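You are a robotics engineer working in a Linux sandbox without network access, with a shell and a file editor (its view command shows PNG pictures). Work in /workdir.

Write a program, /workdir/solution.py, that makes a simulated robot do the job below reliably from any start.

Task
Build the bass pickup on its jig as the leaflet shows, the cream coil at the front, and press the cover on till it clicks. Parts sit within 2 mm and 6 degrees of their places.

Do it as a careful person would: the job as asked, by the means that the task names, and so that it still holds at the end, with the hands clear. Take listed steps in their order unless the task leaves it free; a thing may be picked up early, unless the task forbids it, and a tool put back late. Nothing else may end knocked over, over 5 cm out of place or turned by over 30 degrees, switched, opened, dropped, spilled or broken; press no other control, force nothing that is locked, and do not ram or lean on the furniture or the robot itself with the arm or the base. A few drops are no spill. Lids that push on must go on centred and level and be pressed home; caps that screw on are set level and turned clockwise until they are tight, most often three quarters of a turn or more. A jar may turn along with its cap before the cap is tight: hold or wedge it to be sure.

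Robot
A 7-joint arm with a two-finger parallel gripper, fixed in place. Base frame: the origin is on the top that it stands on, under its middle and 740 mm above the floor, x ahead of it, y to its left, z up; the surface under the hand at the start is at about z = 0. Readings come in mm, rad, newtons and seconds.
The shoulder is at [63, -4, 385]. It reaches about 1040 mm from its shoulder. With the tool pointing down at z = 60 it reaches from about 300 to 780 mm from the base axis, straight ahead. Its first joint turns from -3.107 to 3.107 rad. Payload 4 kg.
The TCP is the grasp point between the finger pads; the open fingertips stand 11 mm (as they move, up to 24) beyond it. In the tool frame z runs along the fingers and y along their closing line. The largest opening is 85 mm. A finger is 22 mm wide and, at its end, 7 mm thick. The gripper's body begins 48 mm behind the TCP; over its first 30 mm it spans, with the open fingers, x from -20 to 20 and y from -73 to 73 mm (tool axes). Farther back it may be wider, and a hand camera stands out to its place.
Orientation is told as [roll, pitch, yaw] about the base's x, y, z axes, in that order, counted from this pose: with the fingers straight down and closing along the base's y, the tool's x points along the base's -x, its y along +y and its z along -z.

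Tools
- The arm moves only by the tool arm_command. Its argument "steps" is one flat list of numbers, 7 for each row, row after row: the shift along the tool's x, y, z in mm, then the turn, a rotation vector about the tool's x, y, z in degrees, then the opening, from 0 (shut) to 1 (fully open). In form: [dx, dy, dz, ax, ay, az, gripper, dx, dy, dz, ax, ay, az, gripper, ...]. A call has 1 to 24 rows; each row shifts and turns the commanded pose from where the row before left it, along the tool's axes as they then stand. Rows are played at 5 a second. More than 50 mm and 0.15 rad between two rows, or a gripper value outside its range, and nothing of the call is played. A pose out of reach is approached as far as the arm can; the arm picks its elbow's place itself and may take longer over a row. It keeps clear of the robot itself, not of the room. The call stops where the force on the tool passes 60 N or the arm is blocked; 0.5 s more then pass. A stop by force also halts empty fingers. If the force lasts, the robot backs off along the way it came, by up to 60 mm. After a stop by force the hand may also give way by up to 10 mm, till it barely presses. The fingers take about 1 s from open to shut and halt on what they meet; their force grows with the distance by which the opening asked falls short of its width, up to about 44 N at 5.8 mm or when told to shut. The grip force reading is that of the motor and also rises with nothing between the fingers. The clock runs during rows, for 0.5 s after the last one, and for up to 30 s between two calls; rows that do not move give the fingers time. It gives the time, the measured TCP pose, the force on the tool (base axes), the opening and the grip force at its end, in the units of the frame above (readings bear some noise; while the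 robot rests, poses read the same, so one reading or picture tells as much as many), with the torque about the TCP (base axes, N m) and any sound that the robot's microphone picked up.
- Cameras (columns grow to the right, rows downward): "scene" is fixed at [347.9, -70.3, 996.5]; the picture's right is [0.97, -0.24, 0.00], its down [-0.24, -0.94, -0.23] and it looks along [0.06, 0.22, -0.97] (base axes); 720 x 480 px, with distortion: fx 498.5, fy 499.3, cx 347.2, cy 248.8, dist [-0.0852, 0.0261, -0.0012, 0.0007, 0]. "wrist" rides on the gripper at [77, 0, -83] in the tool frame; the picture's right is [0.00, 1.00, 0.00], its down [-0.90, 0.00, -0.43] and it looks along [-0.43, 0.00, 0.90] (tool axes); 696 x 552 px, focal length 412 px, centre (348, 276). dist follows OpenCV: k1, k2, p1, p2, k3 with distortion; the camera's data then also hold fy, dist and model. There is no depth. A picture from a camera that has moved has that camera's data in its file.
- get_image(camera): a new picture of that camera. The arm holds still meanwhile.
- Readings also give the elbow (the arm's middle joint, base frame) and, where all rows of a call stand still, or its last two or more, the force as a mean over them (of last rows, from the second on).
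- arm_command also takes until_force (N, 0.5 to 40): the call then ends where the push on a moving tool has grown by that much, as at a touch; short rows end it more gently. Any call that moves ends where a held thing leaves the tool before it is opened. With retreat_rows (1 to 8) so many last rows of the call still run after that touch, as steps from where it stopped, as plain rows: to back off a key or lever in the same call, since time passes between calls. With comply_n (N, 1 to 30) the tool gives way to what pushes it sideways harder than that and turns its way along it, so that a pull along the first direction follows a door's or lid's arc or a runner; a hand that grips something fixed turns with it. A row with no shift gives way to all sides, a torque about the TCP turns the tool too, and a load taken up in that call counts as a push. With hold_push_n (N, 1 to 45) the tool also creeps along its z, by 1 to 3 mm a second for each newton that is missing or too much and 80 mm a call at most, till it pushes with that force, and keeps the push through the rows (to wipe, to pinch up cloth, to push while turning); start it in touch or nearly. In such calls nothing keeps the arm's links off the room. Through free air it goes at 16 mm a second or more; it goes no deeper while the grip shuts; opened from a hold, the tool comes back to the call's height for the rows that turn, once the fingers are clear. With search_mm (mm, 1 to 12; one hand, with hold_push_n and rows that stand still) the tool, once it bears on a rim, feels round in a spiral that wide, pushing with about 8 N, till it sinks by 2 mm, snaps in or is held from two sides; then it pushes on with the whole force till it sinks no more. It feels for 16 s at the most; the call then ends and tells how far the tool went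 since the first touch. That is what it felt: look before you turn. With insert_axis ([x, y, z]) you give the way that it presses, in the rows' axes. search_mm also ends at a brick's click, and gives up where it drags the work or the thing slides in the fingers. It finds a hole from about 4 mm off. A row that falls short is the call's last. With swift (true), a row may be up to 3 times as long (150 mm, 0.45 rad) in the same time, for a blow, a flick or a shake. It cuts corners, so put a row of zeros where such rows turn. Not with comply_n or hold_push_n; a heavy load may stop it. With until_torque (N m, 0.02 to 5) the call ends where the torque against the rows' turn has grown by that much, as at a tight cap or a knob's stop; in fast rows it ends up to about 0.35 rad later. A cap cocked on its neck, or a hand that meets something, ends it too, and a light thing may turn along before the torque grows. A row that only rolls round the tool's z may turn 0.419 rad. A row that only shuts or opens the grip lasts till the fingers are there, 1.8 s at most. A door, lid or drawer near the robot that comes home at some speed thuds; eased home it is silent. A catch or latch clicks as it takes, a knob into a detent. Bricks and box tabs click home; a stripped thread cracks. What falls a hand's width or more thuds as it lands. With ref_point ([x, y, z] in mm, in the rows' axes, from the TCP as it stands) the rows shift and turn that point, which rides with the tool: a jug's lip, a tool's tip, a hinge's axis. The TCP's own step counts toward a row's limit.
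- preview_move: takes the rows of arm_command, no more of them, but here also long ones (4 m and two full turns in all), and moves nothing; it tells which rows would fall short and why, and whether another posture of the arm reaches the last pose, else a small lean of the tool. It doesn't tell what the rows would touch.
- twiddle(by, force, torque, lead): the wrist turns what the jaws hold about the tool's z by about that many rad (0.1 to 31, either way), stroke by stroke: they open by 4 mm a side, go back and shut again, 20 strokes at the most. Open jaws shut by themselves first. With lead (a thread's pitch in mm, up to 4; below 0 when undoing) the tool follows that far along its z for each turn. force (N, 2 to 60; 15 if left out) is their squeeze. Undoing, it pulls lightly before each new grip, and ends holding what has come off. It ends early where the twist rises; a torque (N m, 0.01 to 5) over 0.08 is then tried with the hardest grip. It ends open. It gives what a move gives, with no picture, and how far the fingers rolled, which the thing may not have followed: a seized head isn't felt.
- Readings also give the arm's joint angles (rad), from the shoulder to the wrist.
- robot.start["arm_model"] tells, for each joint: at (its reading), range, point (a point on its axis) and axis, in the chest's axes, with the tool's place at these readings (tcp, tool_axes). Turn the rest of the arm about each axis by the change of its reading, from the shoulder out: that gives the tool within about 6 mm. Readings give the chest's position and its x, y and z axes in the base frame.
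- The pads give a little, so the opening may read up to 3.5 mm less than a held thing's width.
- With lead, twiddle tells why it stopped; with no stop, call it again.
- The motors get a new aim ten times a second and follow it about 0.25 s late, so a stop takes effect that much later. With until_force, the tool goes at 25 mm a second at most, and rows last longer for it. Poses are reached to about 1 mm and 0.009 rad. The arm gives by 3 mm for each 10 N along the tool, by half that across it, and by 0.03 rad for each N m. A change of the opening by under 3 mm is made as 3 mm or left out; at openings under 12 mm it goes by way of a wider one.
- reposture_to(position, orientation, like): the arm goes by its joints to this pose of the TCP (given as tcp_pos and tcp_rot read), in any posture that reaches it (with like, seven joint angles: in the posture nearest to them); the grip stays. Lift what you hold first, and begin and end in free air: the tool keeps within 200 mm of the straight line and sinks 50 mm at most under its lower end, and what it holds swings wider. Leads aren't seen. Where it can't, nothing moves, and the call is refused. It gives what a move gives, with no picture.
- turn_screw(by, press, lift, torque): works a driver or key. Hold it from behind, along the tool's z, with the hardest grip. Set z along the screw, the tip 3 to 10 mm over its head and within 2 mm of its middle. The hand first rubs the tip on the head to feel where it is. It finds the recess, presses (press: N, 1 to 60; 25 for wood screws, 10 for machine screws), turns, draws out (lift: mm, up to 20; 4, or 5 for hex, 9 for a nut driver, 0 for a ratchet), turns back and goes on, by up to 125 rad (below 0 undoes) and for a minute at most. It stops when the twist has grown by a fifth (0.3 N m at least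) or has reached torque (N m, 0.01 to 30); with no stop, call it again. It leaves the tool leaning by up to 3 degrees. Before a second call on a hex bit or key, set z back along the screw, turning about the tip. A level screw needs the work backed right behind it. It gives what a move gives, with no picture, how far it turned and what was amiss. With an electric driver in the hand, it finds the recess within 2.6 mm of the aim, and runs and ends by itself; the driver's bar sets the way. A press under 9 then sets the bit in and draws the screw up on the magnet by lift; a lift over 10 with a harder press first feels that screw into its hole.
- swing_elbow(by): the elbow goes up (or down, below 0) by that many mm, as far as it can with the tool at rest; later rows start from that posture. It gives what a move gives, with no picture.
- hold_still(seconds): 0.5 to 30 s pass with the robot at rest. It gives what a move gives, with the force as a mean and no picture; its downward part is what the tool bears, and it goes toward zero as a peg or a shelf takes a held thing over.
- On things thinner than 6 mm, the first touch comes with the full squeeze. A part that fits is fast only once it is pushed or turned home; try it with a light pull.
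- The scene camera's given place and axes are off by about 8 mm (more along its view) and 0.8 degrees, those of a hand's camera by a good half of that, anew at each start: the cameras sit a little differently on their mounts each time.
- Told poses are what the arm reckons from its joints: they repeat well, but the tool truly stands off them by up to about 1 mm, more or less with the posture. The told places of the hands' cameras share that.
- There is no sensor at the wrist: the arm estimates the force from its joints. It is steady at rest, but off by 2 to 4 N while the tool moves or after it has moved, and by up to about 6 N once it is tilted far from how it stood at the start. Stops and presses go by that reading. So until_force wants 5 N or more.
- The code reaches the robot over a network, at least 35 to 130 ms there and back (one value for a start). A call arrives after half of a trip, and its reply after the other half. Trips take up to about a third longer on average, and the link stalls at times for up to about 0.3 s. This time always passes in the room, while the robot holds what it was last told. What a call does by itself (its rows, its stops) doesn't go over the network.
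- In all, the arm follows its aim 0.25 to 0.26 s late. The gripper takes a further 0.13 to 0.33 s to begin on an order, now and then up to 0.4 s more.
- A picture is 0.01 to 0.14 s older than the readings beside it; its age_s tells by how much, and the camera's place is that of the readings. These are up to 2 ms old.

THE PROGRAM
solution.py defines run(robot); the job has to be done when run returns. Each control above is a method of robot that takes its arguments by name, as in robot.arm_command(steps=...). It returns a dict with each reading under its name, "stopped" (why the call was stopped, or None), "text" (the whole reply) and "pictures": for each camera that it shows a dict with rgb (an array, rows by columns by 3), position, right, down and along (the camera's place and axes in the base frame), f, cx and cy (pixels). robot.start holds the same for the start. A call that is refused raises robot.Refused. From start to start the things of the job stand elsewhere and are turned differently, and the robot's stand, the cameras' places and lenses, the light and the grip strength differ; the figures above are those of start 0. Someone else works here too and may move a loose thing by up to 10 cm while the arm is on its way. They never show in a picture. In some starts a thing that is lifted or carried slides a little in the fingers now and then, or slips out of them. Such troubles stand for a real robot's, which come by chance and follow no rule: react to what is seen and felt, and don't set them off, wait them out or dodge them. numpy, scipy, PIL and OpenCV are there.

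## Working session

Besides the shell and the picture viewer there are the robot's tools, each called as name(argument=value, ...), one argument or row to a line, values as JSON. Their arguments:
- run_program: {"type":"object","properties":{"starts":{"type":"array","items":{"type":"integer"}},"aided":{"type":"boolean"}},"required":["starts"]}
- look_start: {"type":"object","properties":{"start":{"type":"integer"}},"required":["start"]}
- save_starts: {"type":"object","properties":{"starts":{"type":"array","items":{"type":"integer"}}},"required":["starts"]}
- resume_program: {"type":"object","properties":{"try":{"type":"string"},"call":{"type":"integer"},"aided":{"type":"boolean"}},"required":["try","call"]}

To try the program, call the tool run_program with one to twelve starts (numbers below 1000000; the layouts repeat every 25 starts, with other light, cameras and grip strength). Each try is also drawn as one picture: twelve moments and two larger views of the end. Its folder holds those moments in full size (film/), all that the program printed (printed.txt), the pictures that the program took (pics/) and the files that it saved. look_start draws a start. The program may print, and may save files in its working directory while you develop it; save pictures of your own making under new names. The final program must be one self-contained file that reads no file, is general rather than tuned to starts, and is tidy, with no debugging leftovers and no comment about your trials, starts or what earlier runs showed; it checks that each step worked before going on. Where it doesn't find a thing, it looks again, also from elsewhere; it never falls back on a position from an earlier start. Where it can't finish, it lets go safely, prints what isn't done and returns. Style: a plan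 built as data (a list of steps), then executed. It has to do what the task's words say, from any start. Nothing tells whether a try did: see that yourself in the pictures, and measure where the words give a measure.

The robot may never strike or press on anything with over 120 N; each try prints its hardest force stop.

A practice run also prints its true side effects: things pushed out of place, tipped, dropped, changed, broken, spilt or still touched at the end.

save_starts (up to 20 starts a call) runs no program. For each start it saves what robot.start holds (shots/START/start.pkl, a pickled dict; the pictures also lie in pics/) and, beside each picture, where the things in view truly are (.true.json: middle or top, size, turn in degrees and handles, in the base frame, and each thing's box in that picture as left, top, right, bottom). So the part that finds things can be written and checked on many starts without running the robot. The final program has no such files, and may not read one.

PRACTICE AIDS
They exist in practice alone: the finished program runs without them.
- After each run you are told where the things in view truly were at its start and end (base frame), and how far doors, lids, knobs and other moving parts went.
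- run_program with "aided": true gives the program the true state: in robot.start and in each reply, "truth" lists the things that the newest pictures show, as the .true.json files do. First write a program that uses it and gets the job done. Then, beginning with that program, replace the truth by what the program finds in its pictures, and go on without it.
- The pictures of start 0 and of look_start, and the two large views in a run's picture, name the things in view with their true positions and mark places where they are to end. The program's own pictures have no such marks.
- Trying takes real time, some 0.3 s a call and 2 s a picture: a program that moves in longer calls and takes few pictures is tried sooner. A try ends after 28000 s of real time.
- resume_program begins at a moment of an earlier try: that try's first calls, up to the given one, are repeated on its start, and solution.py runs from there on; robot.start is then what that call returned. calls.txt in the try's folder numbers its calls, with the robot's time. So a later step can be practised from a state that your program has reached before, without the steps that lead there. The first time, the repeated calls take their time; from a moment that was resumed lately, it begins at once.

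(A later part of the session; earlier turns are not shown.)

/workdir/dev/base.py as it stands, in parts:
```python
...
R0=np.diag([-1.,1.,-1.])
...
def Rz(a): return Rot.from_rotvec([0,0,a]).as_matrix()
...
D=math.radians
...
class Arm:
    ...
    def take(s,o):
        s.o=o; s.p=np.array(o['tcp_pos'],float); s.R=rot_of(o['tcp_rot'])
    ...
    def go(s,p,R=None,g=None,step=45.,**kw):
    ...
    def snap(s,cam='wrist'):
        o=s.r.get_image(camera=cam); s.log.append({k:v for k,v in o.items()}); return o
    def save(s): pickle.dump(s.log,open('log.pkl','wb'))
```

View /workdir/tmp/a.png

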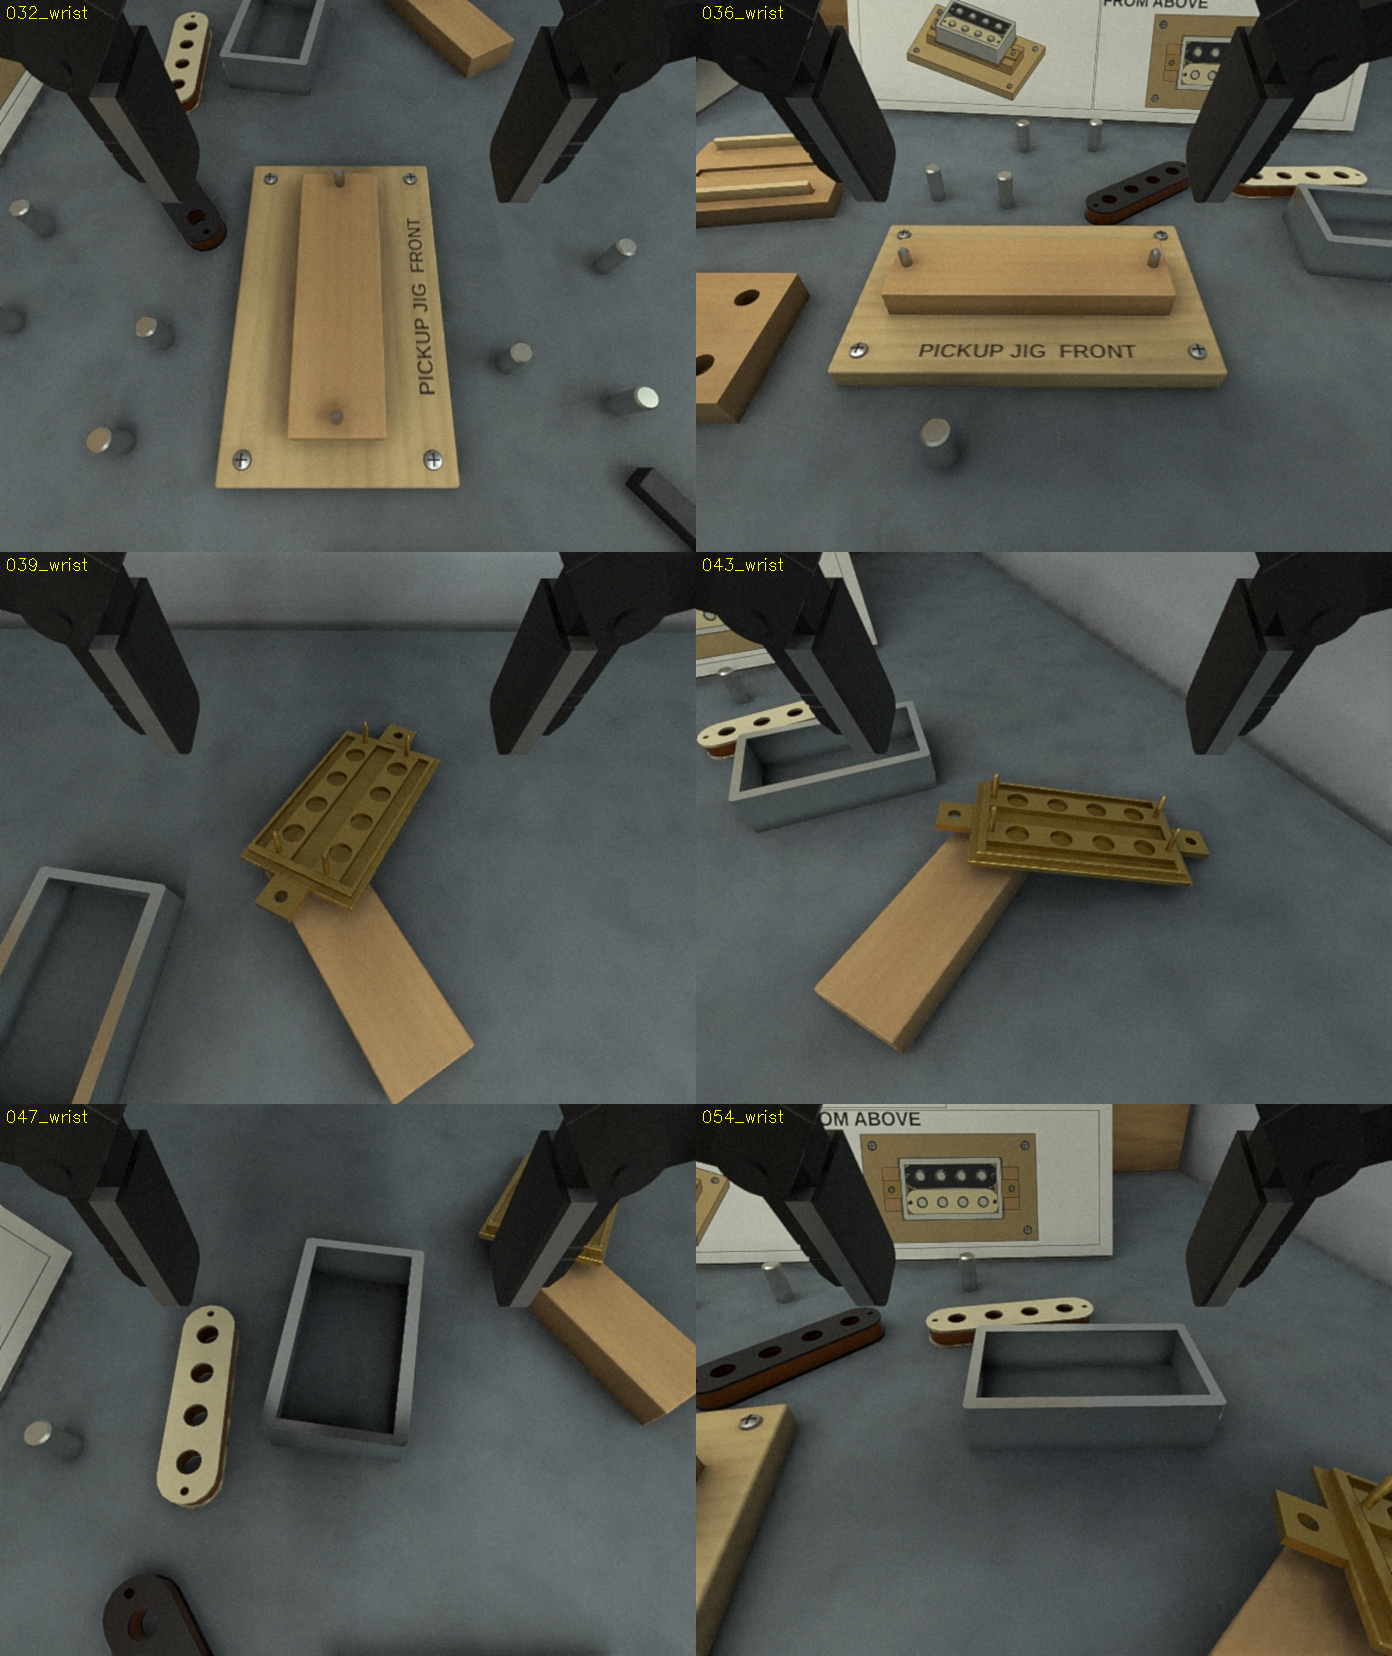

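```bash
cd /workdir; cat > dev/e2.py <<'E'
def run(robot):
    a=Arm(robot)
    def row(*r,n=1,**kw):
        o=robot.arm_command(steps=[float(v) for v in list(r)*n],**kw); a.take(o); return o
    def rep(tag,o): print(tag,o['tcp_pos'],o['tcp_rot'],'F',o['force'],'w',o['gripper_width'],o['grasp_force'],'t',o['time'],o['stopped'])
    print([m for m in dir(robot) if not m.startswith('_')])
    a.go([450,100,250],Rz(D(-90))@R0); print(a.o['joint angles'])
    a.go([450,60,150],Rz(D(-170))@R0); print(a.o['joint angles'])
    print(robot.preview_move(steps=[0,0,0,0,0,0,1,-400,0,0,0,0,0,1]))
    print(robot.preview_move(steps=[0,0,10,0,0,0,1]))
    for g in (1,.8,.6,.4,.25,.12,0):
        rep('g',row(0,0,0,0,0,0,g)); a.snap()
    a.g=0
    a.go([450,60,60])
    for k in range(3): rep('still',row(0,0,0,0,0,0,0))
    for ax in range(3):
        for d in (.2,.2,.2,.2,.2,-.2,-.2,-.2,-.4):
            v=[0,0,0];v[ax]=d; rep(f'ax{ax} {d}',row(*v,0,0,0,0))
    for k in range(8): rep('down3',row(0,0,3,0,0,0,0))
    for g in (0,.15,.3,.65,1):
        rep('g',row(0,0,0,0,0,0,g))
        o=row(0,0,2,0,0,0,g,n=20,until_force=6); rep('touch',o)
        if g==0: print(o['text'])
        rep('still',row(0,0,0,0,0,0,g,n=2))
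        for k in range(5): rep('  up',row(0,0,-.7,0,0,0,g))
        for k in range(6): rep('  dn',row(0,0,.7,0,0,0,g))
        rep('  up',row(0,0,-10,0,0,0,g))
    a.save()
E
cat dev/base.py dev/e2.py > solution.py; python3 - <<'E'
import pickle,numpy as np
for i in range(25):
    s=pickle.load(open(f'/workdir/shots/{i}/start.pkl','rb'))
    w=s['pictures']['wrist']
    if i<8: print(i,{k:v for k,v in w.items() if k!='rgb'}, s['joint angles'], s['arm_model']['point'][0])
E
```

```text
0 {'position': array([318. , 322.3, 333.8]), 'right': array([1.7e-03, 1.0e+00, 3.0e-04]), 'down': array([ 0.9028, -0.0018,  0.4301]), 'along': array([ 4.301e-01, -4.000e-04, -9.028e-01]), 'f': 412.1, 'cx': 348.0, 'cy': 276.0, 'age_s': 0.046} [0.663, 0.538, -0.152, 1.681, 0.096, 0.932, 2.288] [60.0, 0.0, -128.3]
1 {'position': array([464.8,  36.6, 410. ]), 'right': array([-2.2e-03,  1.0e+00, -1.0e-04]), 'down': array([0.9021, 0.002 , 0.4316]), 'along': array([ 4.316e-01,  9.000e-04, -9.021e-01]), 'f': 412.1, 'cx': 348.0, 'cy': 276.0, 'age_s': 0.044} [-0.475, 0.668, -0.963, 1.468, 0.559, 1.295, 2.604] [60.0, 0.0, -128.3]
2 {'position': array([ 202.3, -446.4,  435.5]), 'right': array([0.0016, 1.    , 0.0017]), 'down': array([ 0.9025, -0.0022,  0.4309]), 'along': array([ 4.309e-01,  8.000e-04, -9.024e-01]), 'f': 412.1, 'cx': 348.0, 'cy': 276.0, 'age_s': 0.02} [-0.965, 0.487, 0.243, 1.4, -0.119, 1.269, -1.925] [60.0, 0.0, -128.3]
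3 {'position': array([ 208.1, -360.2,  440.7]), 'right': array([-9.e-04,  1.e+00, -7.e-04]), 'down': array([0.902 , 0.0011, 0.4318]), 'along': array([ 4.318e-01, -2.000e-04, -9.020e-01]), 'f': 412.1, 'cx': 348.0, 'cy': 276.0, 'age_s': 0.046} [-0.948, 0.318, 0.091, 1.637, -0.03, 1.189, -2.096] [60.0, 0.0, -128.3]
4 {'position': array([ 394.7, -243.6,  378.2]), 'right': array([-1.0e-04,  1.0e+00,  2.1e-03]), 'down': array([ 9.019e-01, -8.000e-04,  4.319e-01]), 'along': array([ 0.4319,  0.002 , -0.9019]), 'f': 412.1, 'cx': 348.0, 'cy': 276.0, 'age_s': 0.032} [-0.22, 0.527, 0.494, 1.578, -0.271, 1.105, -2.363] [60.0, 0.0, -128.3]
5 {'position': array([ 437.2, -264.5,  356.9]), 'right': array([ 3.e-04,  1.e+00, -1.e-03]), 'down': array([9.027e-01, 1.000e-04, 4.303e-01]), 'along': array([ 0.4303, -0.001 , -0.9027]), 'f': 412.1, 'cx': 348.0, 'cy': 276.0, 'age_s': 0.034} [-0.234, 0.648, 0.504, 1.438, -0.326, 1.14, -2.351] [60.0, 0.0, -128.3]
6 {'position': array([ 313.6, -300.4,  355.8]), 'right': array([2.4e-03, 1.0e+00, 2.0e-04]), 'down': array([ 0.9018, -0.0022,  0.4322]), 'along': array([ 4.322e-01, -8.000e-04, -9.018e-01]), 'f': 412.1, 'cx': 348.0, 'cy': 276.0, 'age_s': 0.023} [-0.667, 0.464, 0.108, 1.71, -0.059, 0.97, -2.347] [60.0, 0.0, -128.3]
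7 {'position': array([427. , 207.2, 423.6]), 'right': array([-5.e-04,  1.e+00, -1.e-04]), 'down': array([9.030e-01, 5.000e-04, 4.296e-01]), 'along': array([ 4.296e-01,  1.000e-04, -9.030e-01]), 'f': 412.1, 'cx': 348.0, 'cy': 276.0, 'age_s': 0.031} [0.051, 0.56, -0.635, 1.429, 0.339, 1.262, 2.426] [60.0, 0.0, -128.3]
```

run_program(
  starts=[25],
)

```text
start 25: the program ran to its end; ended at 116 s after 132 calls; force stops 0; side effects: none; picture: runs/005_start25/film.png
truly, at the start (base frame, mm): pickup base plate middle [604.0, 163.0, 22.0], turned 151.0 degrees; ceramic bar middle [214.0, 81.0, 5.0], turned -139.0 degrees; maple spacer middle [143.0, 305.0, 14.0], turned 8.0 degrees; cream coil middle [494.0, 333.0, 6.0], turned 1.0 degrees; maple spacer middle [133.0, 372.0, 14.0], turned 8.0 degrees; black coil middle [389.0, 322.0, 6.0], turned 36.0 degrees; pole piece middle [257.0, 321.0, 12.0], turned 22.0 degrees; pole piece middle [291.0, 153.0, 12.0], turned 144.0 degrees; pole piece middle [364.0, 389.0, 12.0], turned 21.0 degrees; pole piece middle [342.0, 94.0, 12.0], turned -95.0 degrees; pole piece middle [273.0, 106.0, 12.0], turned -124.0 degrees; pole piece middle [310.0, 388.0, 12.0], turned -11.0 degrees; pole piece middle [473.0, 385.0, 12.0], turned -45.0 degrees; pole piece middle [302.0, 313.0, 12.0], turned 65.0 degrees; pickup cover middle [517.0, 271.0, 12.0], turned -9.0 degrees; plate block middle [535.0, 158.0, 8.0], turned 31.0 degrees
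truly, at the end (base frame, mm): pickup base plate middle [604.0, 163.0, 22.0], turned 151.0 degrees; ceramic bar middle [214.0, 81.0, 5.0], turned -139.0 degrees; cream coil middle [494.0, 333.0, 6.0], turned 1.0 degrees; black coil middle [389.0, 322.0, 6.0], turned 36.0 degrees; pole piece middle [291.0, 153.0, 12.0], turned 144.0 degrees; pole piece middle [364.0, 389.0, 12.0], turned 21.0 degrees; pole piece middle [342.0, 94.0, 12.0], turned -95.0 degrees; pole piece middle [273.0, 106.0, 12.0], turned -124.0 degrees; pole piece middle [473.0, 385.0, 12.0], turned -45.0 degrees; pickup cover middle [517.0, 271.0, 12.0], turned -9.0 degrees; plate block middle [535.0, 158.0, 8.0], turned 31.0 degrees; pole block middle [144.0, 200.0, 8.0], turned 0.0 degrees
971] F [0.4, -0.4, -0.1] w 54.9 0.0 t 93.5 None
  up [449.5, 59.6, 21.5] [-0.002, -0.003, -2.971] F [0.4, -0.1, -0.3] w 54.9 0.0 t 94.4 None
  up [449.8, 59.6, 22.9] [-0.002, -0.003, -2.971] F [0.3, 0.0, -0.5] w 54.9 0.0 t 95.2 None
  up [449.8, 59.6, 22.9] [-0.002, -0.003, -2.971] F [0.2, 0.0, -0.5] w 54.9 0.1 t 96.0 None
  dn [449.8, 59.6, 22.9] [-0.002, -0.003, -2.971] F [0.3, 0.1, -0.6] w 54.9 0.0 t 96.8 None
  dn [449.7, 59.7, 21.7] [-0.002, -0.005, -2.971] F [0.0, 0.3, -0.3] w 54.9 0.0 t 97.6 None
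  dn [449.7, 59.7, 21.8] [-0.002, -0.003, -2.971] F [0.0, 0.2, -0.2] w 54.9 0.0 t 98.5 None
  dn [449.8, 59.7, 20.7] [-0.002, -0.005, -2.971] F [-0.1, 0.3, 0.0] w 54.9 0.1 t 99.3 None
  dn [449.5, 59.7, 19.9] [-0.002, -0.003, -2.971] F [-0.1, 0.4, 0.5] w 54.9 0.7 t 100.1 None
  dn [449.5, 59.7, 19.9] [0.0, -0.003, -2.971] F [-0.5, 0.4, 2.7] w 54.9 0.3 t 100.9 None
  up [449.0, 60.4, 28.9] [-0.002, -0.003, -2.971] F [1.0, 0.6, -1.6] w 54.9 0.0 t 101.7 None
g [449.2, 60.1, 28.9] [-0.002, -0.003, -2.971] F [0.8, 0.9, -1.5] w 84.9 0.0 t 103.1 None
touch [449.8, 60.8, 10.8] [0.0, -0.003, -2.971] F [0.0, 0.7, 1.0] w 85.2 0.0 t 106.0 stopped in row 12: the force on the tool changed by as much as was asked; the commanded pose now lies on the row's line, as far along as the tool got
still [449.9, 60.7, 10.8] [0.0, -0.003, -2.971] F [0.0, 0.8, 0.8] w 85.2 0.1 t 107.0 None
  up [449.2, 60.1, 10.9] [-0.002, -0.003, -2.971] F [0.7, 0.4, -0.3] w 84.9 0.1 t 107.8 None
  up [448.9, 60.0, 11.7] [-0.002, -0.003, -2.971] F [0.4, 0.6, -1.2] w 84.9 0.1 t 108.6 None
  up [449.0, 60.1, 12.9] [-0.002, -0.003, -2.971] F [0.1, 0.4, -1.5] w 84.9 0.0 t 109.3 None
  up [449.1, 60.1, 12.9] [-0.002, -0.003, -2.971] F [0.2, 0.5, -1.5] w 84.9 0.1 t 110.1 None
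  up [449.1, 60.1, 13.6] [-0.002, -0.003, -2.971] F [0.1, 0.6, -1.4] w 84.9 0.1 t 110.9 None
  dn [449.1, 60.1, 13.5] [-0.002, -0.003, -2.971] F [0.0, 0.6, -1.4] w 84.9 0.1 t 111.7 None
  dn [449.0, 59.9, 12.5] [-0.002, -0.003, -2.971] F [0.0, 0.3, -0.8] w 84.9 0.0 t 112.5 None
  dn [448.8, 60.0, 11.6] [-0.002, -0.005, -2.971] F [0.0, 0.2, -0.6] w 84.9 0.0 t 113.3 None
  dn [449.2, 60.1, 11.2] [-0.002, -0.003, -2.971] F [-0.2, 0.1, -0.3] w 84.9 0.0 t 114.1 None
  dn [449.1, 60.0, 11.2] [-0.002, -0.003, -2.971] F [-0.2, 0.1, -0.3] w 84.9 0.1 t 114.9 None
  dn [449.4, 60.3, 10.7] [0.0, -0.003, -2.971] F [-0.5, 0.0, 2.4] w 85.2 1.2 t 115.7 None
  up [449.5, 59.9, 20.3] [-0.002, -0.003, -2.971] F [0.5, -0.5, -1.0] w 84.9 0.1 t 116.5 None
```

```bash
cd /workdir; cut -c1-330 runs/005_start25/printed.txt | sed 's/ None$//' | head -98 | sed 's/\[-0.002, -0.00[35], -2.971\]//'; grep touch runs/005_start25/printed.txt | cut -c1-100
```

```text
['Refused', 'start']
go [450. 100. 250.] err [-0.3 -0.2  0.6] [ 0.23  0.23 -0.07] F [0.4, 0.9, -1.2] w 85.2 t 3.0 []
[0.159, 0.419, -0.117, 1.885, 0.059, 0.843, 1.265]
go [450.  60. 150.] err [-0.5 -0.2  0.1] [-0.07  0.39  0.  ] F [1.3, 0.1, 0.1] w 85.2 t 5.6 []
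[0.325, 0.607, 0.246, 2.021, -0.271, 0.55, 0.288]
{'stopped': None, 'text': 'would fall short: row 2 (row 2: joint 4 at its end (1 is at the shoulder); short by 238.0 mm and 0.0 rad; no clear posture reaches the last pose from here)', 'would fall short': 'row 2 (row 2: joint 4 at its end (1 is at the shoulder); short by 238.0 mm and 0.0 rad; no clear posture reaches the last po
{'stopped': None, 'text': 'every row is in reach', 'every row is in reach': '', 'pictures': {}}
g [449.6, 59.9, 150.5] [0.0, -0.005, -2.963] F [1.2, 0.1, 0.0] w 85.2 0.0 t 6.5
g [449.6, 59.9, 150.4] [0.0, -0.005, -2.963] F [1.3, 0.1, 0.1] w 68.4 0.2 t 8.0
g [449.6, 59.9, 150.4] [0.0, -0.005, -2.963] F [1.2, 0.1, 0.0] w 51.3 0.0 t 9.4
g [449.6, 59.9, 150.4] [0.0, -0.005, -2.963] F [1.1, 0.1, 0.0] w 34.5 0.0 t 10.8
g [449.6, 59.9, 150.4] [0.0, -0.005, -2.963] F [1.2, 0.1, 0.0] w 21.3 0.0 t 12.1
g [449.6, 59.9, 150.4] [0.0, -0.005, -2.963] F [1.2, 0.1, 0.1] w 10.5 0.0 t 13.3
g [449.6, 59.9, 150.4] [0.0, -0.005, -2.963] F [1.2, 0.2, 0.1] w 0.0 24.0 t 14.7
go [450.  60.  60.] err [-0.1  0.1 -0.2] [-0.07  0.39  0.18] F [0.9, -0.2, 0.2] w 0.0 t 15.8 []
still [449.5, 60.0, 60.2] [-0.002, -0.005, -2.963] F [0.7, -0.1, -0.4] w 0.0 23.7 t 16.5
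still [449.5, 60.0, 60.2] [0.0, -0.005, -2.963] F [0.8, -0.1, -0.4] w 0.0 23.9 t 17.3
still [449.5, 60.0, 60.1] [0.0, -0.005, -2.963] F [0.7, -0.1, -0.4] w 0.0 23.7 t 18.2
ax0 0.2 [449.5, 60.0, 60.2] [0.0, -0.005, -2.963] F [0.7, -0.1, -0.4] w 0.0 23.4 t 19.0
ax0 0.2 [449.5, 60.0, 60.2] [0.0, -0.005, -2.963] F [0.7, -0.1, -0.4] w 0.0 23.6 t 19.8
ax0 0.2 [450.4, 60.5, 60.2] [0.0, -0.005, -2.963] F [0.7, -0.1, -0.5] w 0.0 23.7 t 20.6
ax0 0.2 [450.4, 60.4, 60.1] [0.0, -0.005, -2.963] F [0.7, -0.1, -0.4] w 0.0 24.1 t 21.4
ax0 0.2 [450.4, 60.5, 60.1] [0.0, -0.005, -2.963] F [0.8, -0.1, -0.5] w 0.0 23.9 t 22.1
ax0 -0.2 [450.4, 60.4, 60.1] [0.0, -0.005, -2.963] F [0.8, -0.2, -0.5] w 0.0 23.8 t 22.9
ax0 -0.2 [450.4, 60.4, 60.1] [0.0, -0.005, -2.963] F [0.8, -0.2, -0.5] w 0.0 23.6 t 23.8
ax0 -0.2 [450.4, 60.4, 60.1] [0.0, -0.005, -2.963] F [0.8, -0.2, -0.4] w 0.0 24.2 t 24.5
ax0 -0.4 [449.5, 60.0, 60.1] [-0.002, -0.005, -2.963] F [1.1, 0.1, -0.1] w 0.0 23.7 t 25.3
ax1 0.2 [449.6, 60.0, 60.1] [0.0, -0.005, -2.963] F [1.1, 0.1, -0.2] w 0.0 23.9 t 26.1
ax1 0.2 [449.5, 60.0, 60.1] [0.0, -0.005, -2.963] F [1.1, 0.1, -0.2] w 0.0 23.5 t 26.9
ax1 0.2 [449.9, 59.3, 60.2] [-0.002, -0.005, -2.963] F [0.8, 0.3, -0.3] w 0.0 23.7 t 27.7
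ax1 0.2 [449.8, 59.3, 60.1] [0.0, -0.005, -2.963] F [0.9, 0.3, -0.3] w 0.0 24.1 t 28.5
ax1 0.2 [449.9, 59.3, 60.2] [0.0, -0.005, -2.963] F [0.9, 0.3, -0.3] w 0.0 23.6 t 29.2
ax1 -0.2 [449.8, 59.3, 60.2] [0.0, -0.005, -2.963] F [0.9, 0.3, -0.3] w 0.0 23.9 t 30.0
ax1 -0.2 [449.9, 59.3, 60.2] [0.0, -0.005, -2.963] F [0.9, 0.3, -0.3] w 0.0 23.9 t 30.8
ax1 -0.2 [449.9, 59.3, 60.2] [0.0, -0.005, -2.963] F [0.8, 0.3, -0.3] w 0.0 24.0 t 31.6
ax1 -0.4 [449.4, 60.3, 60.1] [0.0, -0.005, -2.963] F [0.9, -0.2, -0.5] w 0.0 23.7 t 32.4
ax2 0.2 [449.4, 60.2, 60.1] [0.0, -0.005, -2.963] F [0.9, -0.1, -0.4] w 0.0 24.0 t 33.2
ax2 0.2 [449.4, 60.2, 60.1] [0.0, -0.005, -2.963] F [1.0, -0.1, -0.4] w 0.0 24.0 t 34.0
ax2 0.2 [449.4, 60.2, 60.1] [0.0, -0.005, -2.963] F [1.0, -0.1, -0.5] w 0.0 23.9 t 34.8
ax2 0.2 [449.4, 60.1, 59.0] [-0.002, -0.005, -2.963] F [0.6, 0.1, -0.1] w 0.0 23.9 t 35.6
ax2 0.2 [449.4, 60.1, 59.1] [0.0, -0.005, -2.963] F [0.7, 0.1, 0.0] w 0.0 23.6 t 36.4
ax2 -0.2 [449.4, 60.1, 59.1] [0.0, -0.005, -2.963] F [0.7, 0.1, 0.0] w 0.0 24.2 t 37.2
ax2 -0.2 [449.4, 60.1, 59.1] [0.0, -0.005, -2.963] F [0.6, 0.1, 0.0] w 0.0 23.9 t 38.0
ax2 -0.2 [449.5, 60.0, 60.2] [0.0, -0.005, -2.963] F [0.3, -0.2, -0.5] w 0.0 23.8 t 38.8
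ax2 -0.4 [449.5, 60.0, 60.2] [0.0, -0.005, -2.963] F [0.3, -0.3, -0.5] w 0.0 23.7 t 39.6
down3 [449.7, 60.1, 57.8] [-0.002, -0.005, -2.963] F [0.5, -0.7, -0.2] w 0.0 23.7 t 40.4
down3 [449.6, 60.0, 54.5] [-0.002, -0.005, -2.963] F [0.3, 0.0, 0.7] w 0.0 24.1 t 41.2
down3 [449.5, 59.9, 51.1] [0.0, -0.005, -2.963] F [0.3, -0.2, 0.4] w 0.0 24.1 t 42.0
down3 [449.8, 60.1, 47.9] [-0.002, -0.005, -2.963] F [0.2, -0.3, 0.4] w 0.0 24.3 t 42.8
down3 [449.8, 60.0, 45.0] [-0.002, -0.005, -2.963] F [0.2, -0.8, 0.1] w 0.0 24.4 t 43.5
down3 [449.4, 60.0, 41.8] [-0.002, -0.005, -2.963] F [-0.1, -1.1, 0.5] w 0.0 23.4 t 44.3
down3 [449.6, 60.2, 39.0] [-0.002, -0.005, -2.963] F [0.3, -0.6, 0.6] w 0.0 24.0 t 45.1
down3 [449.7, 59.9, 36.5] [-0.002, -0.005, -2.963] F [0.1, -0.7, 0.5] w 0.0 23.1 t 45.9
g [449.6, 59.9, 36.5] [-0.002, -0.005, -2.963] F [0.1, -0.8, 0.4] w 0.0 23.9 t 46.7
touch [449.5, 59.3, 23.8] [0.0, -0.005, -2.963] F [0.7, -0.6, 0.7] w 0.0 23.4 t 49.0 stopped in row 9: the force on the tool changed by as much as was asked; the commanded pose now lies on the row's line, as far along as the tool got
time: 49.0
tcp_pos: [449.5, 59.3, 23.8]
tcp_rot: [0.0, -0.005, -2.963]
force: [0.7, -0.6, 0.7]
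torque: [0.45, 0.16, 0.25]
gripper_width: 0.0
grasp_force: 23.4
joint angles: [0.211, 0.915, 0.091, 2.032, -0.344, 0.215, 0.358]
elbow: [387.0, 64.9, 640.9]
joints allow a turn about the tool's z of: [4.363, -4.189]
chest position: [0.0, -0.1, 384.8]
chest axes: [[1.0, 0.0, 0.0], [0.0, 1.0, 0.0], [0.0, 0.0, 1.0]]
stopped in row 9: the force on the tool changed by as much as was asked; the commanded pose now lies on the row's line, as far along as the tool got
still [449.5, 59.5, 23.8] [-0.002, -0.005, -2.963] F [0.9, -0.3, 0.5] w 0.0 23.9 t 50.2
  up [449.3, 59.7, 24.8] [-0.002, -0.005, -2.963] F [0.6, -0.1, -0.1] w 0.0 24.2 t 51.0
  up [449.5, 59.6, 24.8] [-0.002, -0.005, -2.963] F [0.6, -0.1, -0.2] w 0.0 24.3 t 51.8
  up [449.6, 59.8, 25.8] [-0.002, -0.005, -2.963] F [0.4, 0.0, -0.6] w 0.0 24.0 t 52.5
  up [449.4, 59.6, 26.8] [-0.002, -0.005, -2.963] F [0.2, 0.2, -0.8] w 0.0 23.5 t 53.3
  up [449.4, 59.6, 26.7] [-0.002, -0.005, -2.963] F [0.2, 0.2, -0.8] w 0.0 24.3 t 54.1
  dn [449.4, 59.6, 26.7] [-0.002, -0.005, -2.963] F [0.2, 0.2, -0.9] w 0.0 24.0 t 54.9
  dn [449.4, 59.7, 25.3] [-0.002, -0.005, -2.963] F [0.4, 0.4, -0.3] w 0.0 23.7 t 55.7
  dn [449.4, 59.7, 25.5] [-0.002, -0.005, -2.963] F [0.4, 0.3, -0.4] w 0.0 23.9 t 56.5
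  dn [449.6, 59.7, 24.6] [-0.002, -0.005, -2.963] F [0.4, 0.4, 0.2] w 0.0 23.9 t 57.3
  dn [449.5, 59.6, 23.7] [-0.002, -0.005, -2.963] F [0.4, 0.4, 1.0] w 0.0 23.3 t 58.1
  dn [449.4, 59.6, 23.7] [-0.002, -0.005, -2.963] F [-0.1, 0.4, 3.0] w 0.0 23.4 t 58.9
  up [449.5, 60.1, 32.6] [-0.002, -0.006, -2.962] F [0.6, 0.7, -0.9] w 0.0 23.6 t 59.6
g [449.7, 60.1, 32.6] [-0.002, -0.005, -2.964] F [0.5, 0.6, -0.9] w 12.9 0.1 t 61.0
touch [449.7, 59.6, 24.0] [-0.002, -0.005, -2.964] F [0.5, 0.7, 1.7] w 12.9 0.1 t 62.9 stopped in row 6: the force on the tool changed by as much as was asked; the commanded pose now lies on the row's line, as far along as the tool got
still [449.7, 59.6, 24.0] [-0.002, -0.005, -2.964] F [0.5, 0.6, 1.4] w 12.9 0.0 t 63.9
  up [449.5, 59.7, 25.1] [-0.002, -0.005, -2.964] F [0.5, 0.9, 0.4] w 12.9 0.3 t 64.7
  up [449.6, 59.7, 25.1] [-0.002, -0.005, -2.964] F [0.6, 0.9, 0.5] w 12.9 0.1 t 65.4
  up [449.5, 59.8, 26.1] [-0.002, -0.005, -2.964] F [0.4, 0.7, -0.1] w 12.9 0.0 t 66.2
  up [449.5, 59.7, 27.2] [-0.002, -0.005, -2.964] F [0.4, 0.9, -0.8] w 12.9 0.0 t 67.0
  up [449.5, 59.7, 27.1] [-0.002, -0.005, -2.964] F [0.3, 0.8, -0.8] w 12.9 0.1 t 67.8
  dn [449.5, 59.7, 27.1] [-0.002, -0.005, -2.964] F [0.3, 0.9, -0.7] w 12.9 0.1 t 68.6
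  dn [449.3, 59.6, 25.9] [-0.002, -0.005, -2.964] F [0.6, 1.1, -0.6] w 12.9 0.0 t 69.4
  dn [449.3, 59.7, 26.0] [-0.002, -0.005, -2.964] F [0.7, 1.1, -0.6] w 12.9 0.1 t 70.2
  dn [449.6, 59.3, 25.0] [-0.002, -0.005, -2.964] F [0.8, 0.7, -0.5] w 12.9 0.0 t 70.9
  dn [449.4, 59.5, 24.1] [-0.002, -0.005, -2.964] F [0.7, 0.7, 0.3] w 12.9 0.1 t 71.8
  dn [449.4, 59.5, 24.1] [-0.002, -0.003, -2.964] F [0.1, 0.6, 2.2] w 12.9 0.0 t 72.5
  up [449.8, 60.0, 33.2] [-0.002, -0.003, -2.962] F [1.3, 0.1, -1.6] w 12.9 0.0 t 73.3
g [449.7, 60.1, 33.2]  F [1.0, 0.1, -1.3] w 26.1 0.0 t 74.5
touch [449.8, 59.5, 23.7] [-0.002, -0.004, -2.972] F [0.5, 0.1, 2.0] w 26.1 0.2 t 76.5 stopped in row 7: the force on the tool changed by as much as was asked; the commanded pose now lies on the row's line, as far along as the tool got
touch [449.5, 59.3, 23.8] [0.0, -0.005, -2.963] F [0.7, -0.6, 0.7] w 0.0 23.4 t 49.0 stopped in row 
touch [449.7, 59.6, 24.0] [-0.002, -0.005, -2.964] F [0.5, 0.7, 1.7] w 12.9 0.1 t 62.9 stopped in ro
touch [449.8, 59.5, 23.7] [-0.002, -0.004, -2.972] F [0.5, 0.1, 2.0] w 26.1 0.2 t 76.5 stopped in ro
touch [449.6, 59.7, 19.9] [-0.002, -0.003, -2.971] F [0.3, -0.6, 1.0] w 54.9 0.3 t 91.0 stopped in r
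touch [449.8, 60.8, 10.8] [0.0, -0.003, -2.971] F [0.0, 0.7, 1.0] w 85.2 0.0 t 106.0 stopped in row 
```

```bash
cd /workdir; cat > dev/e3.py <<'E'
def run(robot):
    a=Arm(robot)
    a.go([450,100,250],Rz(D(-90))@R0)
    a.go([560,20,100],Rz(D(-180))@R0,g=.1)
    rng=np.random.default_rng(0)
    rec=[]
    cp=np.zeros(3); cy=0.
    def mv(*pts):
        nonlocal cp,cy
        st=[]
        for p,y in pts:
            d=np.array(p)-cp
            st+=[*(Rz(D(cy)).T@d),0,0,y-cy,.1]; cp=np.array(p,float); cy=y
        o=robot.arm_command(steps=[float(v) for v in st]); 
        return o
    for mode in range(4):
      for k in range(14):
        t=np.array([rng.uniform(-1,1),rng.uniform(-1,1),rng.uniform(-1,1)]); y=rng.uniform(-.5,.5)
        if mode==0: o=mv((t+[0,0,-4],y),(t,y))
        if mode==1: o=mv((t+[0,0,-4],y+2),(t+[0,0,-4],y+2),(t,y),(t,y))
        if mode==2: o=mv((t+[0,0,-12],y+2),(t+[0,0,-9],y),(t+[0,0,-6],y),(t+[0,0,-3],y),(t,y))
        if mode==3: o=mv((t+[3,3,-3],y+2),(t+[3,3,-3],y+2),(t,y),(t,y))
        rec.append((mode,*t,y,*o['tcp_pos'],*o['tcp_rot'],*o['joint angles']))
    np.save('rec.npy',np.array(rec))
E
cat dev/base.py dev/e3.py > solution.py
```

```text
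(no output)
```

run_program(
  starts=[0],
  aided=true,
)

```text
start 0: the program ran to its end; ended at 81 s after 58 calls; force stops 0; side effects: none; picture: runs/006_start0/film.png
truly, at the start (base frame, mm): pickup base plate middle [604.0, 163.0, 22.0], turned 151.0 degrees; ceramic bar middle [214.0, 81.0, 5.0], turned -139.0 degrees; maple spacer middle [143.0, 305.0, 14.0], turned 8.0 degrees; cream coil middle [494.0, 333.0, 6.0], turned 1.0 degrees; maple spacer middle [133.0, 372.0, 14.0], turned 8.0 degrees; black coil middle [389.0, 322.0, 6.0], turned 36.0 degrees; pole piece middle [257.0, 321.0, 12.0], turned 22.0 degrees; pole piece middle [291.0, 153.0, 12.0], turned 144.0 degrees; pole piece middle [364.0, 389.0, 12.0], turned 21.0 degrees; pole piece middle [342.0, 94.0, 12.0], turned -95.0 degrees; pole piece middle [273.0, 106.0, 12.0], turned -124.0 degrees; pole piece middle [310.0, 388.0, 12.0], turned -11.0 degrees; pole piece middle [473.0, 385.0, 12.0], turned -45.0 degrees; pole piece middle [302.0, 313.0, 12.0], turned 65.0 degrees; pickup cover middle [517.0, 271.0, 12.0], turned -9.0 degrees; leaflet middle [376.0, 530.0, 133.0], turned -6.0 degrees
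truly, at the end (base frame, mm): pickup base plate middle [604.0, 163.0, 22.0], turned 151.0 degrees; ceramic bar middle [214.0, 81.0, 5.0], turned -139.0 degrees; maple spacer middle [143.0, 305.0, 14.0], turned 8.0 degrees; maple spacer middle [133.0, 372.0, 14.0], turned 8.0 degrees; pole piece middle [291.0, 153.0, 12.0], turned 144.0 degrees; pole piece middle [342.0, 94.0, 12.0], turned -95.0 degrees; pole piece middle [273.0, 106.0, 12.0], turned -124.0 degrees; pickup cover middle [517.0, 271.0, 12.0], turned -9.0 degrees; plate block middle [535.0, 158.0, 8.0], turned 31.0 degrees
go [450. 100. 250.] err [-0.3  0.   0.4] [ 0.17  0.11 -0.07] F [1.0, 1.1, 0.1] w 85.2 t 3.0 []
go [560.  20. 100.] err [ 0.1 -0.8  0.4] [ 0.17  0.29 -0.21] F [0.4, 0.9, 0.1] w 8.0 t 6.0 []
```

```bash
cd /workdir; python3 - <<'E'
import numpy as np
np.set_printoptions(precision=2,suppress=True,linewidth=160)
r=np.load('runs/006_start0/rec.npy')
cmd=r[:,1:4]*[1,-1,-1]
e=r[:,5:8]-[560,20,100]-cmd
yaw=(np.degrees(r[:,10])%360)-180
for m in range(4):
    k=r[:,0]==m
    print(m,'mean',e[k].mean(0),'std',e[k].std(0),'yaw',(yaw[k]+r[k,4]).mean().round(2),(yaw[k]+r[k,4]).std().round(2))
k=r[:,0]==2
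print(np.c_[cmd,r[:,5:8]-[560,20,100],e,-r[:,4],yaw,np.degrees(r[:,8:10])][k])
k=r[:,0]==0
print(np.c_[cmd,r[:,5:8]-[560,20,100],e,-r[:,4],yaw,np.degrees(r[:,8:10])][k])
E
```

```text
0 mean [-0.18 -0.28  0.44] std [0.32 0.3  0.24] yaw -0.11 0.15
1 mean [-0.17 -0.26  0.29] std [0.28 0.21 0.24] yaw -0.11 0.12
2 mean [-0.09 -0.16  0.37] std [0.32 0.21 0.27] yaw -0.14 0.11
3 mean [-0.02  0.09  0.7 ] std [0.27 0.27 0.25] yaw -0.1 0.13
[[ 0.44  0.97 -0.52 -0.2   0.6  -0.4  -0.64 -0.37  0.12 -0.01 -0.09  0.11  0.  ]
 [ 0.86  0.87 -0.68  0.8   0.8  -0.4  -0.06 -0.07  0.28  0.43  0.38  0.    0.23]
 [-0.31  0.14 -0.93 -0.2  -0.3  -0.6   0.11 -0.44  0.33 -0.06 -0.09 -0.11 -0.11]
 [-0.48  0.52 -0.78 -0.3   0.   -0.5   0.18 -0.52  0.28  0.27 -0.02 -0.11  0.  ]
 [-0.75  0.42 -0.17 -0.5   0.    0.6   0.25 -0.42  0.77 -0.05 -0.09  0.11  0.  ]
 [ 0.62 -0.12  0.42  0.4  -0.3   0.6  -0.22 -0.18  0.18  0.09 -0.09  0.11  0.  ]
 [ 0.64 -0.25 -0.92  0.5  -0.1  -0.8  -0.14  0.15  0.12  0.13  0.21  0.    0.  ]
 [ 0.11 -0.19 -0.7   0.   -0.2  -0.6  -0.11 -0.01  0.1   0.35  0.21  0.    0.11]
 [-0.19 -0.82  0.91 -0.6  -1.    1.5  -0.41 -0.18  0.59 -0.32 -0.61  0.    0.11]
 [-0.17 -0.66  0.98  0.5  -0.9   1.6   0.67 -0.24  0.62  0.13  0.02 -0.11  0.23]
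 [-0.84 -0.31  0.45 -1.1  -0.4   0.7  -0.26 -0.09  0.25 -0.2  -0.49 -0.06  0.17]
 [ 0.89  0.75 -0.73  0.4   0.8  -0.7  -0.49  0.05  0.03  0.44  0.21  0.23  0.11]
 [-0.24  0.14  0.02 -0.2   0.1   0.6   0.04 -0.04  0.58 -0.48 -0.61  0.11  0.11]
 [ 0.55  0.38  0.46  0.3   0.5   1.4  -0.25  0.12  0.94 -0.36 -0.49 -0.11 -0.17]]
[[ 0.27  0.46  0.92  0.2   0.4   1.7  -0.07 -0.06  0.78  0.48  0.44 -0.11 -0.17]
 [ 0.63 -0.83 -0.21  0.2  -1.   -0.1  -0.43 -0.17  0.11 -0.23 -0.09 -0.11 -0.23]
 [ 0.09 -0.87 -0.63  0.3  -1.1   0.1   0.21 -0.23  0.73  0.5   0.38 -0.11 -0.17]
 [ 0.71  0.93 -0.46  0.7   0.5  -0.4  -0.01 -0.43  0.06  0.32  0.38 -0.11 -0.17]
 [ 0.73 -0.08  0.4   0.5  -0.5   1.   -0.23 -0.42  0.6   0.08 -0.09 -0.11 -0.17]
 [-0.94  0.75 -0.34 -1.7   0.   -0.1  -0.76 -0.75  0.24 -0.15 -0.09 -0.11 -0.17]
 [ 0.23  0.23 -0.99  0.3   0.   -0.6   0.07 -0.23  0.39 -0.48 -0.61 -0.06  0.23]
 [ 0.37 -0.3  -0.38  0.2  -0.1   0.1  -0.17  0.2   0.48  0.11 -0.09  0.    0.23]
 [-0.73 -0.44 -0.05 -0.6  -1.2   0.1   0.13 -0.76  0.15  0.19 -0.09  0.    0.23]
 [-0.03 -0.78 -0.87 -0.6  -1.2  -0.7  -0.57 -0.42  0.17  0.14 -0.09  0.    0.23]
 [ 0.14  0.36 -0.19  0.4   0.4   0.6   0.26  0.04  0.79  0.16 -0.09  0.    0.29]
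 [-0.22 -0.78  0.55 -0.2  -0.9   1.1   0.02 -0.12  0.55 -0.12 -0.09  0.    0.23]
 [-0.83 -0.67 -0.57 -1.6  -0.6  -0.1  -0.77  0.07  0.47  0.26 -0.09  0.    0.23]
 [ 0.75  0.88  0.33  0.6   0.2   0.9  -0.15 -0.68  0.57  0.35  0.38  0.    0.17]]
```

```bash
cd /workdir; python3 - <<'E'
s=open('dev/e3.py').read()
i=s.index('    for mode in range(4)')
s=s[:i]+'''    def put(mode,t,o): rec.append((mode,*t,0,*o['tcp_pos'],*o['tcp_rot'],*o['joint angles']))
    for k in range(24):
        t=np.array([k*.15,0,0]); put(0,t,mv((t+[0,0,-4],0),(t,0)))
    for k in range(24):
        t=np.array([0,k*.15,0]); put(1,t,mv((t+[0,0,-4],0),(t,0)))
    for k in range(16):
        t=np.array([0,0,0.]); d=rng.normal(size=3); d*=rng.uniform(1.2,4)/np.linalg.norm(d); put(2,d,mv((t+d,0),(t+d,0),(t,0)))
    for k in range(20):
        t=np.array([k*.2,0,0.]); put(3,t,mv((t,0)))
    for k in range(20):
        t=np.array([4,k*.2,0.]); put(4,t,mv((t,0)))
    np.save('rec.npy',np.array(rec))
'''
open('dev/e4.py','w').write(s)
E
cat dev/base.py dev/e4.py > solution.py
```

```text
(no output)
```

run_program(
  starts=[0],
  aided=true,
)

```text
start 0: the program ran to its end; ended at 105 s after 106 calls; force stops 0; side effects: none; picture: runs/007_start0/film.png
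truly, at the start (base frame, mm): pickup base plate middle [604.0, 163.0, 22.0], turned 151.0 degrees; ceramic bar middle [214.0, 81.0, 5.0], turned -139.0 degrees; maple spacer middle [143.0, 305.0, 14.0], turned 8.0 degrees; cream coil middle [494.0, 333.0, 6.0], turned 1.0 degrees; maple spacer middle [133.0, 372.0, 14.0], turned 8.0 degrees; black coil middle [389.0, 322.0, 6.0], turned 36.0 degrees; pole piece middle [257.0, 321.0, 12.0], turned 22.0 degrees; pole piece middle [291.0, 153.0, 12.0], turned 144.0 degrees; pole piece middle [364.0, 389.0, 12.0], turned 21.0 degrees; pole piece middle [342.0, 94.0, 12.0], turned -95.0 degrees; pole piece middle [273.0, 106.0, 12.0], turned -124.0 degrees; pole piece middle [310.0, 388.0, 12.0], turned -11.0 degrees; pole piece middle [473.0, 385.0, 12.0], turned -45.0 degrees; pole piece middle [302.0, 313.0, 12.0], turned 65.0 degrees; pickup cover middle [517.0, 271.0, 12.0], turned -9.0 degrees; leaflet middle [376.0, 530.0, 133.0], turned -6.0 degrees
truly, at the end (base frame, mm): pickup base plate middle [604.0, 163.0, 22.0], turned 151.0 degrees; ceramic bar middle [214.0, 81.0, 5.0], turned -139.0 degrees; maple spacer middle [143.0, 305.0, 14.0], turned 8.0 degrees; maple spacer middle [133.0, 372.0, 14.0], turned 8.0 degrees; pole piece middle [291.0, 153.0, 12.0], turned 144.0 degrees; pole piece middle [342.0, 94.0, 12.0], turned -95.0 degrees; pole piece middle [273.0, 106.0, 12.0], turned -124.0 degrees; pickup cover middle [517.0, 271.0, 12.0], turned -9.0 degrees; plate block middle [535.0, 158.0, 8.0], turned 31.0 degrees
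go [450. 100. 250.] err [-0.3  0.   0.4] [ 0.17  0.11 -0.07] F [1.0, 1.1, 0.1] w 85.2 t 3.0 []
go [560.  20. 100.] err [ 0.1 -0.8  0.4] [ 0.17  0.29 -0.21] F [0.4, 0.9, 0.1] w 8.0 t 6.0 []
```

```bash
cd /workdir; python3 - <<'E'
import numpy as np
r=np.load('runs/007_start0/rec.npy')
for m in range(5):
    k=r[:,0]==m
    print(m,' '.join('(%.1f,%.1f,%.1f)'%tuple(x) for x in r[k,5:8]-[560,20,100]))
E
```

```text
0 (0.1,-0.8,0.4) (0.3,-0.8,0.3) (-0.4,-0.1,-0.1) (0.5,-0.7,0.4) (0.7,-0.3,0.6) (0.7,-0.5,0.3) (0.8,-0.5,0.5) (0.6,-0.5,0.5) (0.8,-0.6,0.3) (1.5,-0.8,0.6) (1.6,0.0,0.7) (1.4,-0.4,0.6) (1.5,-0.6,0.1) (2.0,-0.5,0.9) (2.1,-0.6,0.5) (2.2,-0.4,0.6) (2.0,-0.5,0.5) (2.3,-0.6,0.5) (2.5,-0.5,0.5) (2.5,-0.5,0.4) (2.9,-0.8,0.4) (2.5,-0.5,0.0) (2.5,-0.4,0.2) (2.7,-0.5,0.5)
1 (-0.8,-0.3,0.4) (-0.7,-0.6,0.4) (-0.5,-0.8,0.5) (-0.2,-1.0,0.1) (-0.5,-0.7,0.4) (-0.2,-0.9,0.4) (-0.5,-1.1,0.4) (-0.3,-1.2,-0.2) (-0.1,-1.8,0.5) (-0.2,-1.4,0.2) (0.1,-2.0,0.4) (-0.3,-1.7,0.1) (0.0,-1.7,0.8) (0.0,-2.2,0.4) (-0.3,-2.3,0.1) (-0.2,-2.5,0.1) (-0.1,-2.7,0.2) (-1.0,-2.6,0.5) (-0.2,-2.7,0.8) (-0.1,-2.9,0.4) (-0.6,-2.7,0.7) (-0.4,-3.0,0.5) (-0.3,-3.2,0.6) (-0.1,-3.4,0.6)
2 (-0.4,0.4,0.2) (0.2,0.1,1.3) (-0.6,0.2,0.2) (-0.7,0.2,0.0) (-0.8,0.1,0.3) (-0.4,0.3,0.3) (-0.2,0.3,0.3) (-0.1,0.4,0.6) (-0.1,0.2,0.6) (0.0,0.0,0.7) (-0.1,-0.1,0.5) (-1.0,0.1,-0.2) (-0.3,0.1,0.6) (-0.3,0.0,0.6) (-0.3,-0.1,0.6) (-0.5,-0.1,0.3)
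3 (-0.3,-0.1,0.5) (-0.4,-0.1,0.4) (-0.4,-0.1,0.4) (-0.4,-0.1,0.4) (0.6,-0.1,0.6) (0.2,0.2,0.7) (0.2,0.2,0.7) (0.2,0.1,0.6) (1.3,-0.6,0.5) (1.3,-0.5,0.5) (1.3,-0.5,0.5) (1.3,-0.5,0.5) (1.3,-0.5,0.5) (2.0,0.0,0.4) (2.1,0.0,0.7) (2.1,0.0,0.6) (2.1,0.0,0.6) (3.1,-0.2,0.4) (3.1,-0.1,0.5) (3.1,-0.1,0.5)
4 (3.1,-0.1,0.5) (3.1,-0.1,0.5) (3.1,-0.1,0.5) (3.1,-0.1,0.5) (3.1,-0.1,0.5) (3.8,-1.5,0.4) (3.8,-1.4,0.4) (3.9,-1.4,0.5) (3.8,-1.4,0.4) (3.8,-1.4,0.4) (3.7,-2.4,0.5) (3.7,-2.2,0.7) (3.7,-2.2,0.6) (3.7,-2.2,0.6) (3.7,-2.2,0.6) (3.7,-2.3,0.6) (3.0,-3.4,0.3) (3.1,-3.3,0.4) (3.0,-3.3,0.4) (3.0,-3.3,0.4)
```

```bash
cd /workdir; P=runs/005_start25/pics; ls $P/*wrist.png; python3 - <<'E'
import cv2,glob,numpy as np
fs=sorted(glob.glob('/workdir/runs/005_start25/pics/*wrist.png'))[1:]
ims=[cv2.imread(fs[i])[260:] for i in (0,2,3,4,5,6)]
ims=[(255*(i/255.)**.6).astype(np.uint8) for i in ims]
cv2.imwrite('/workdir/tmp/a.png',np.vstack([np.hstack(ims[i:i+2]) for i in (0,2,4)]))
E
```

```text
runs/005_start25/pics/000_wrist.png
runs/005_start25/pics/007_wrist.png
runs/005_start25/pics/009_wrist.png
runs/005_start25/pics/011_wrist.png
runs/005_start25/pics/014_wrist.png
runs/005_start25/pics/016_wrist.png
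runs/005_start25/pics/018_wrist.png
runs/005_start25/pics/020_wrist.png
```

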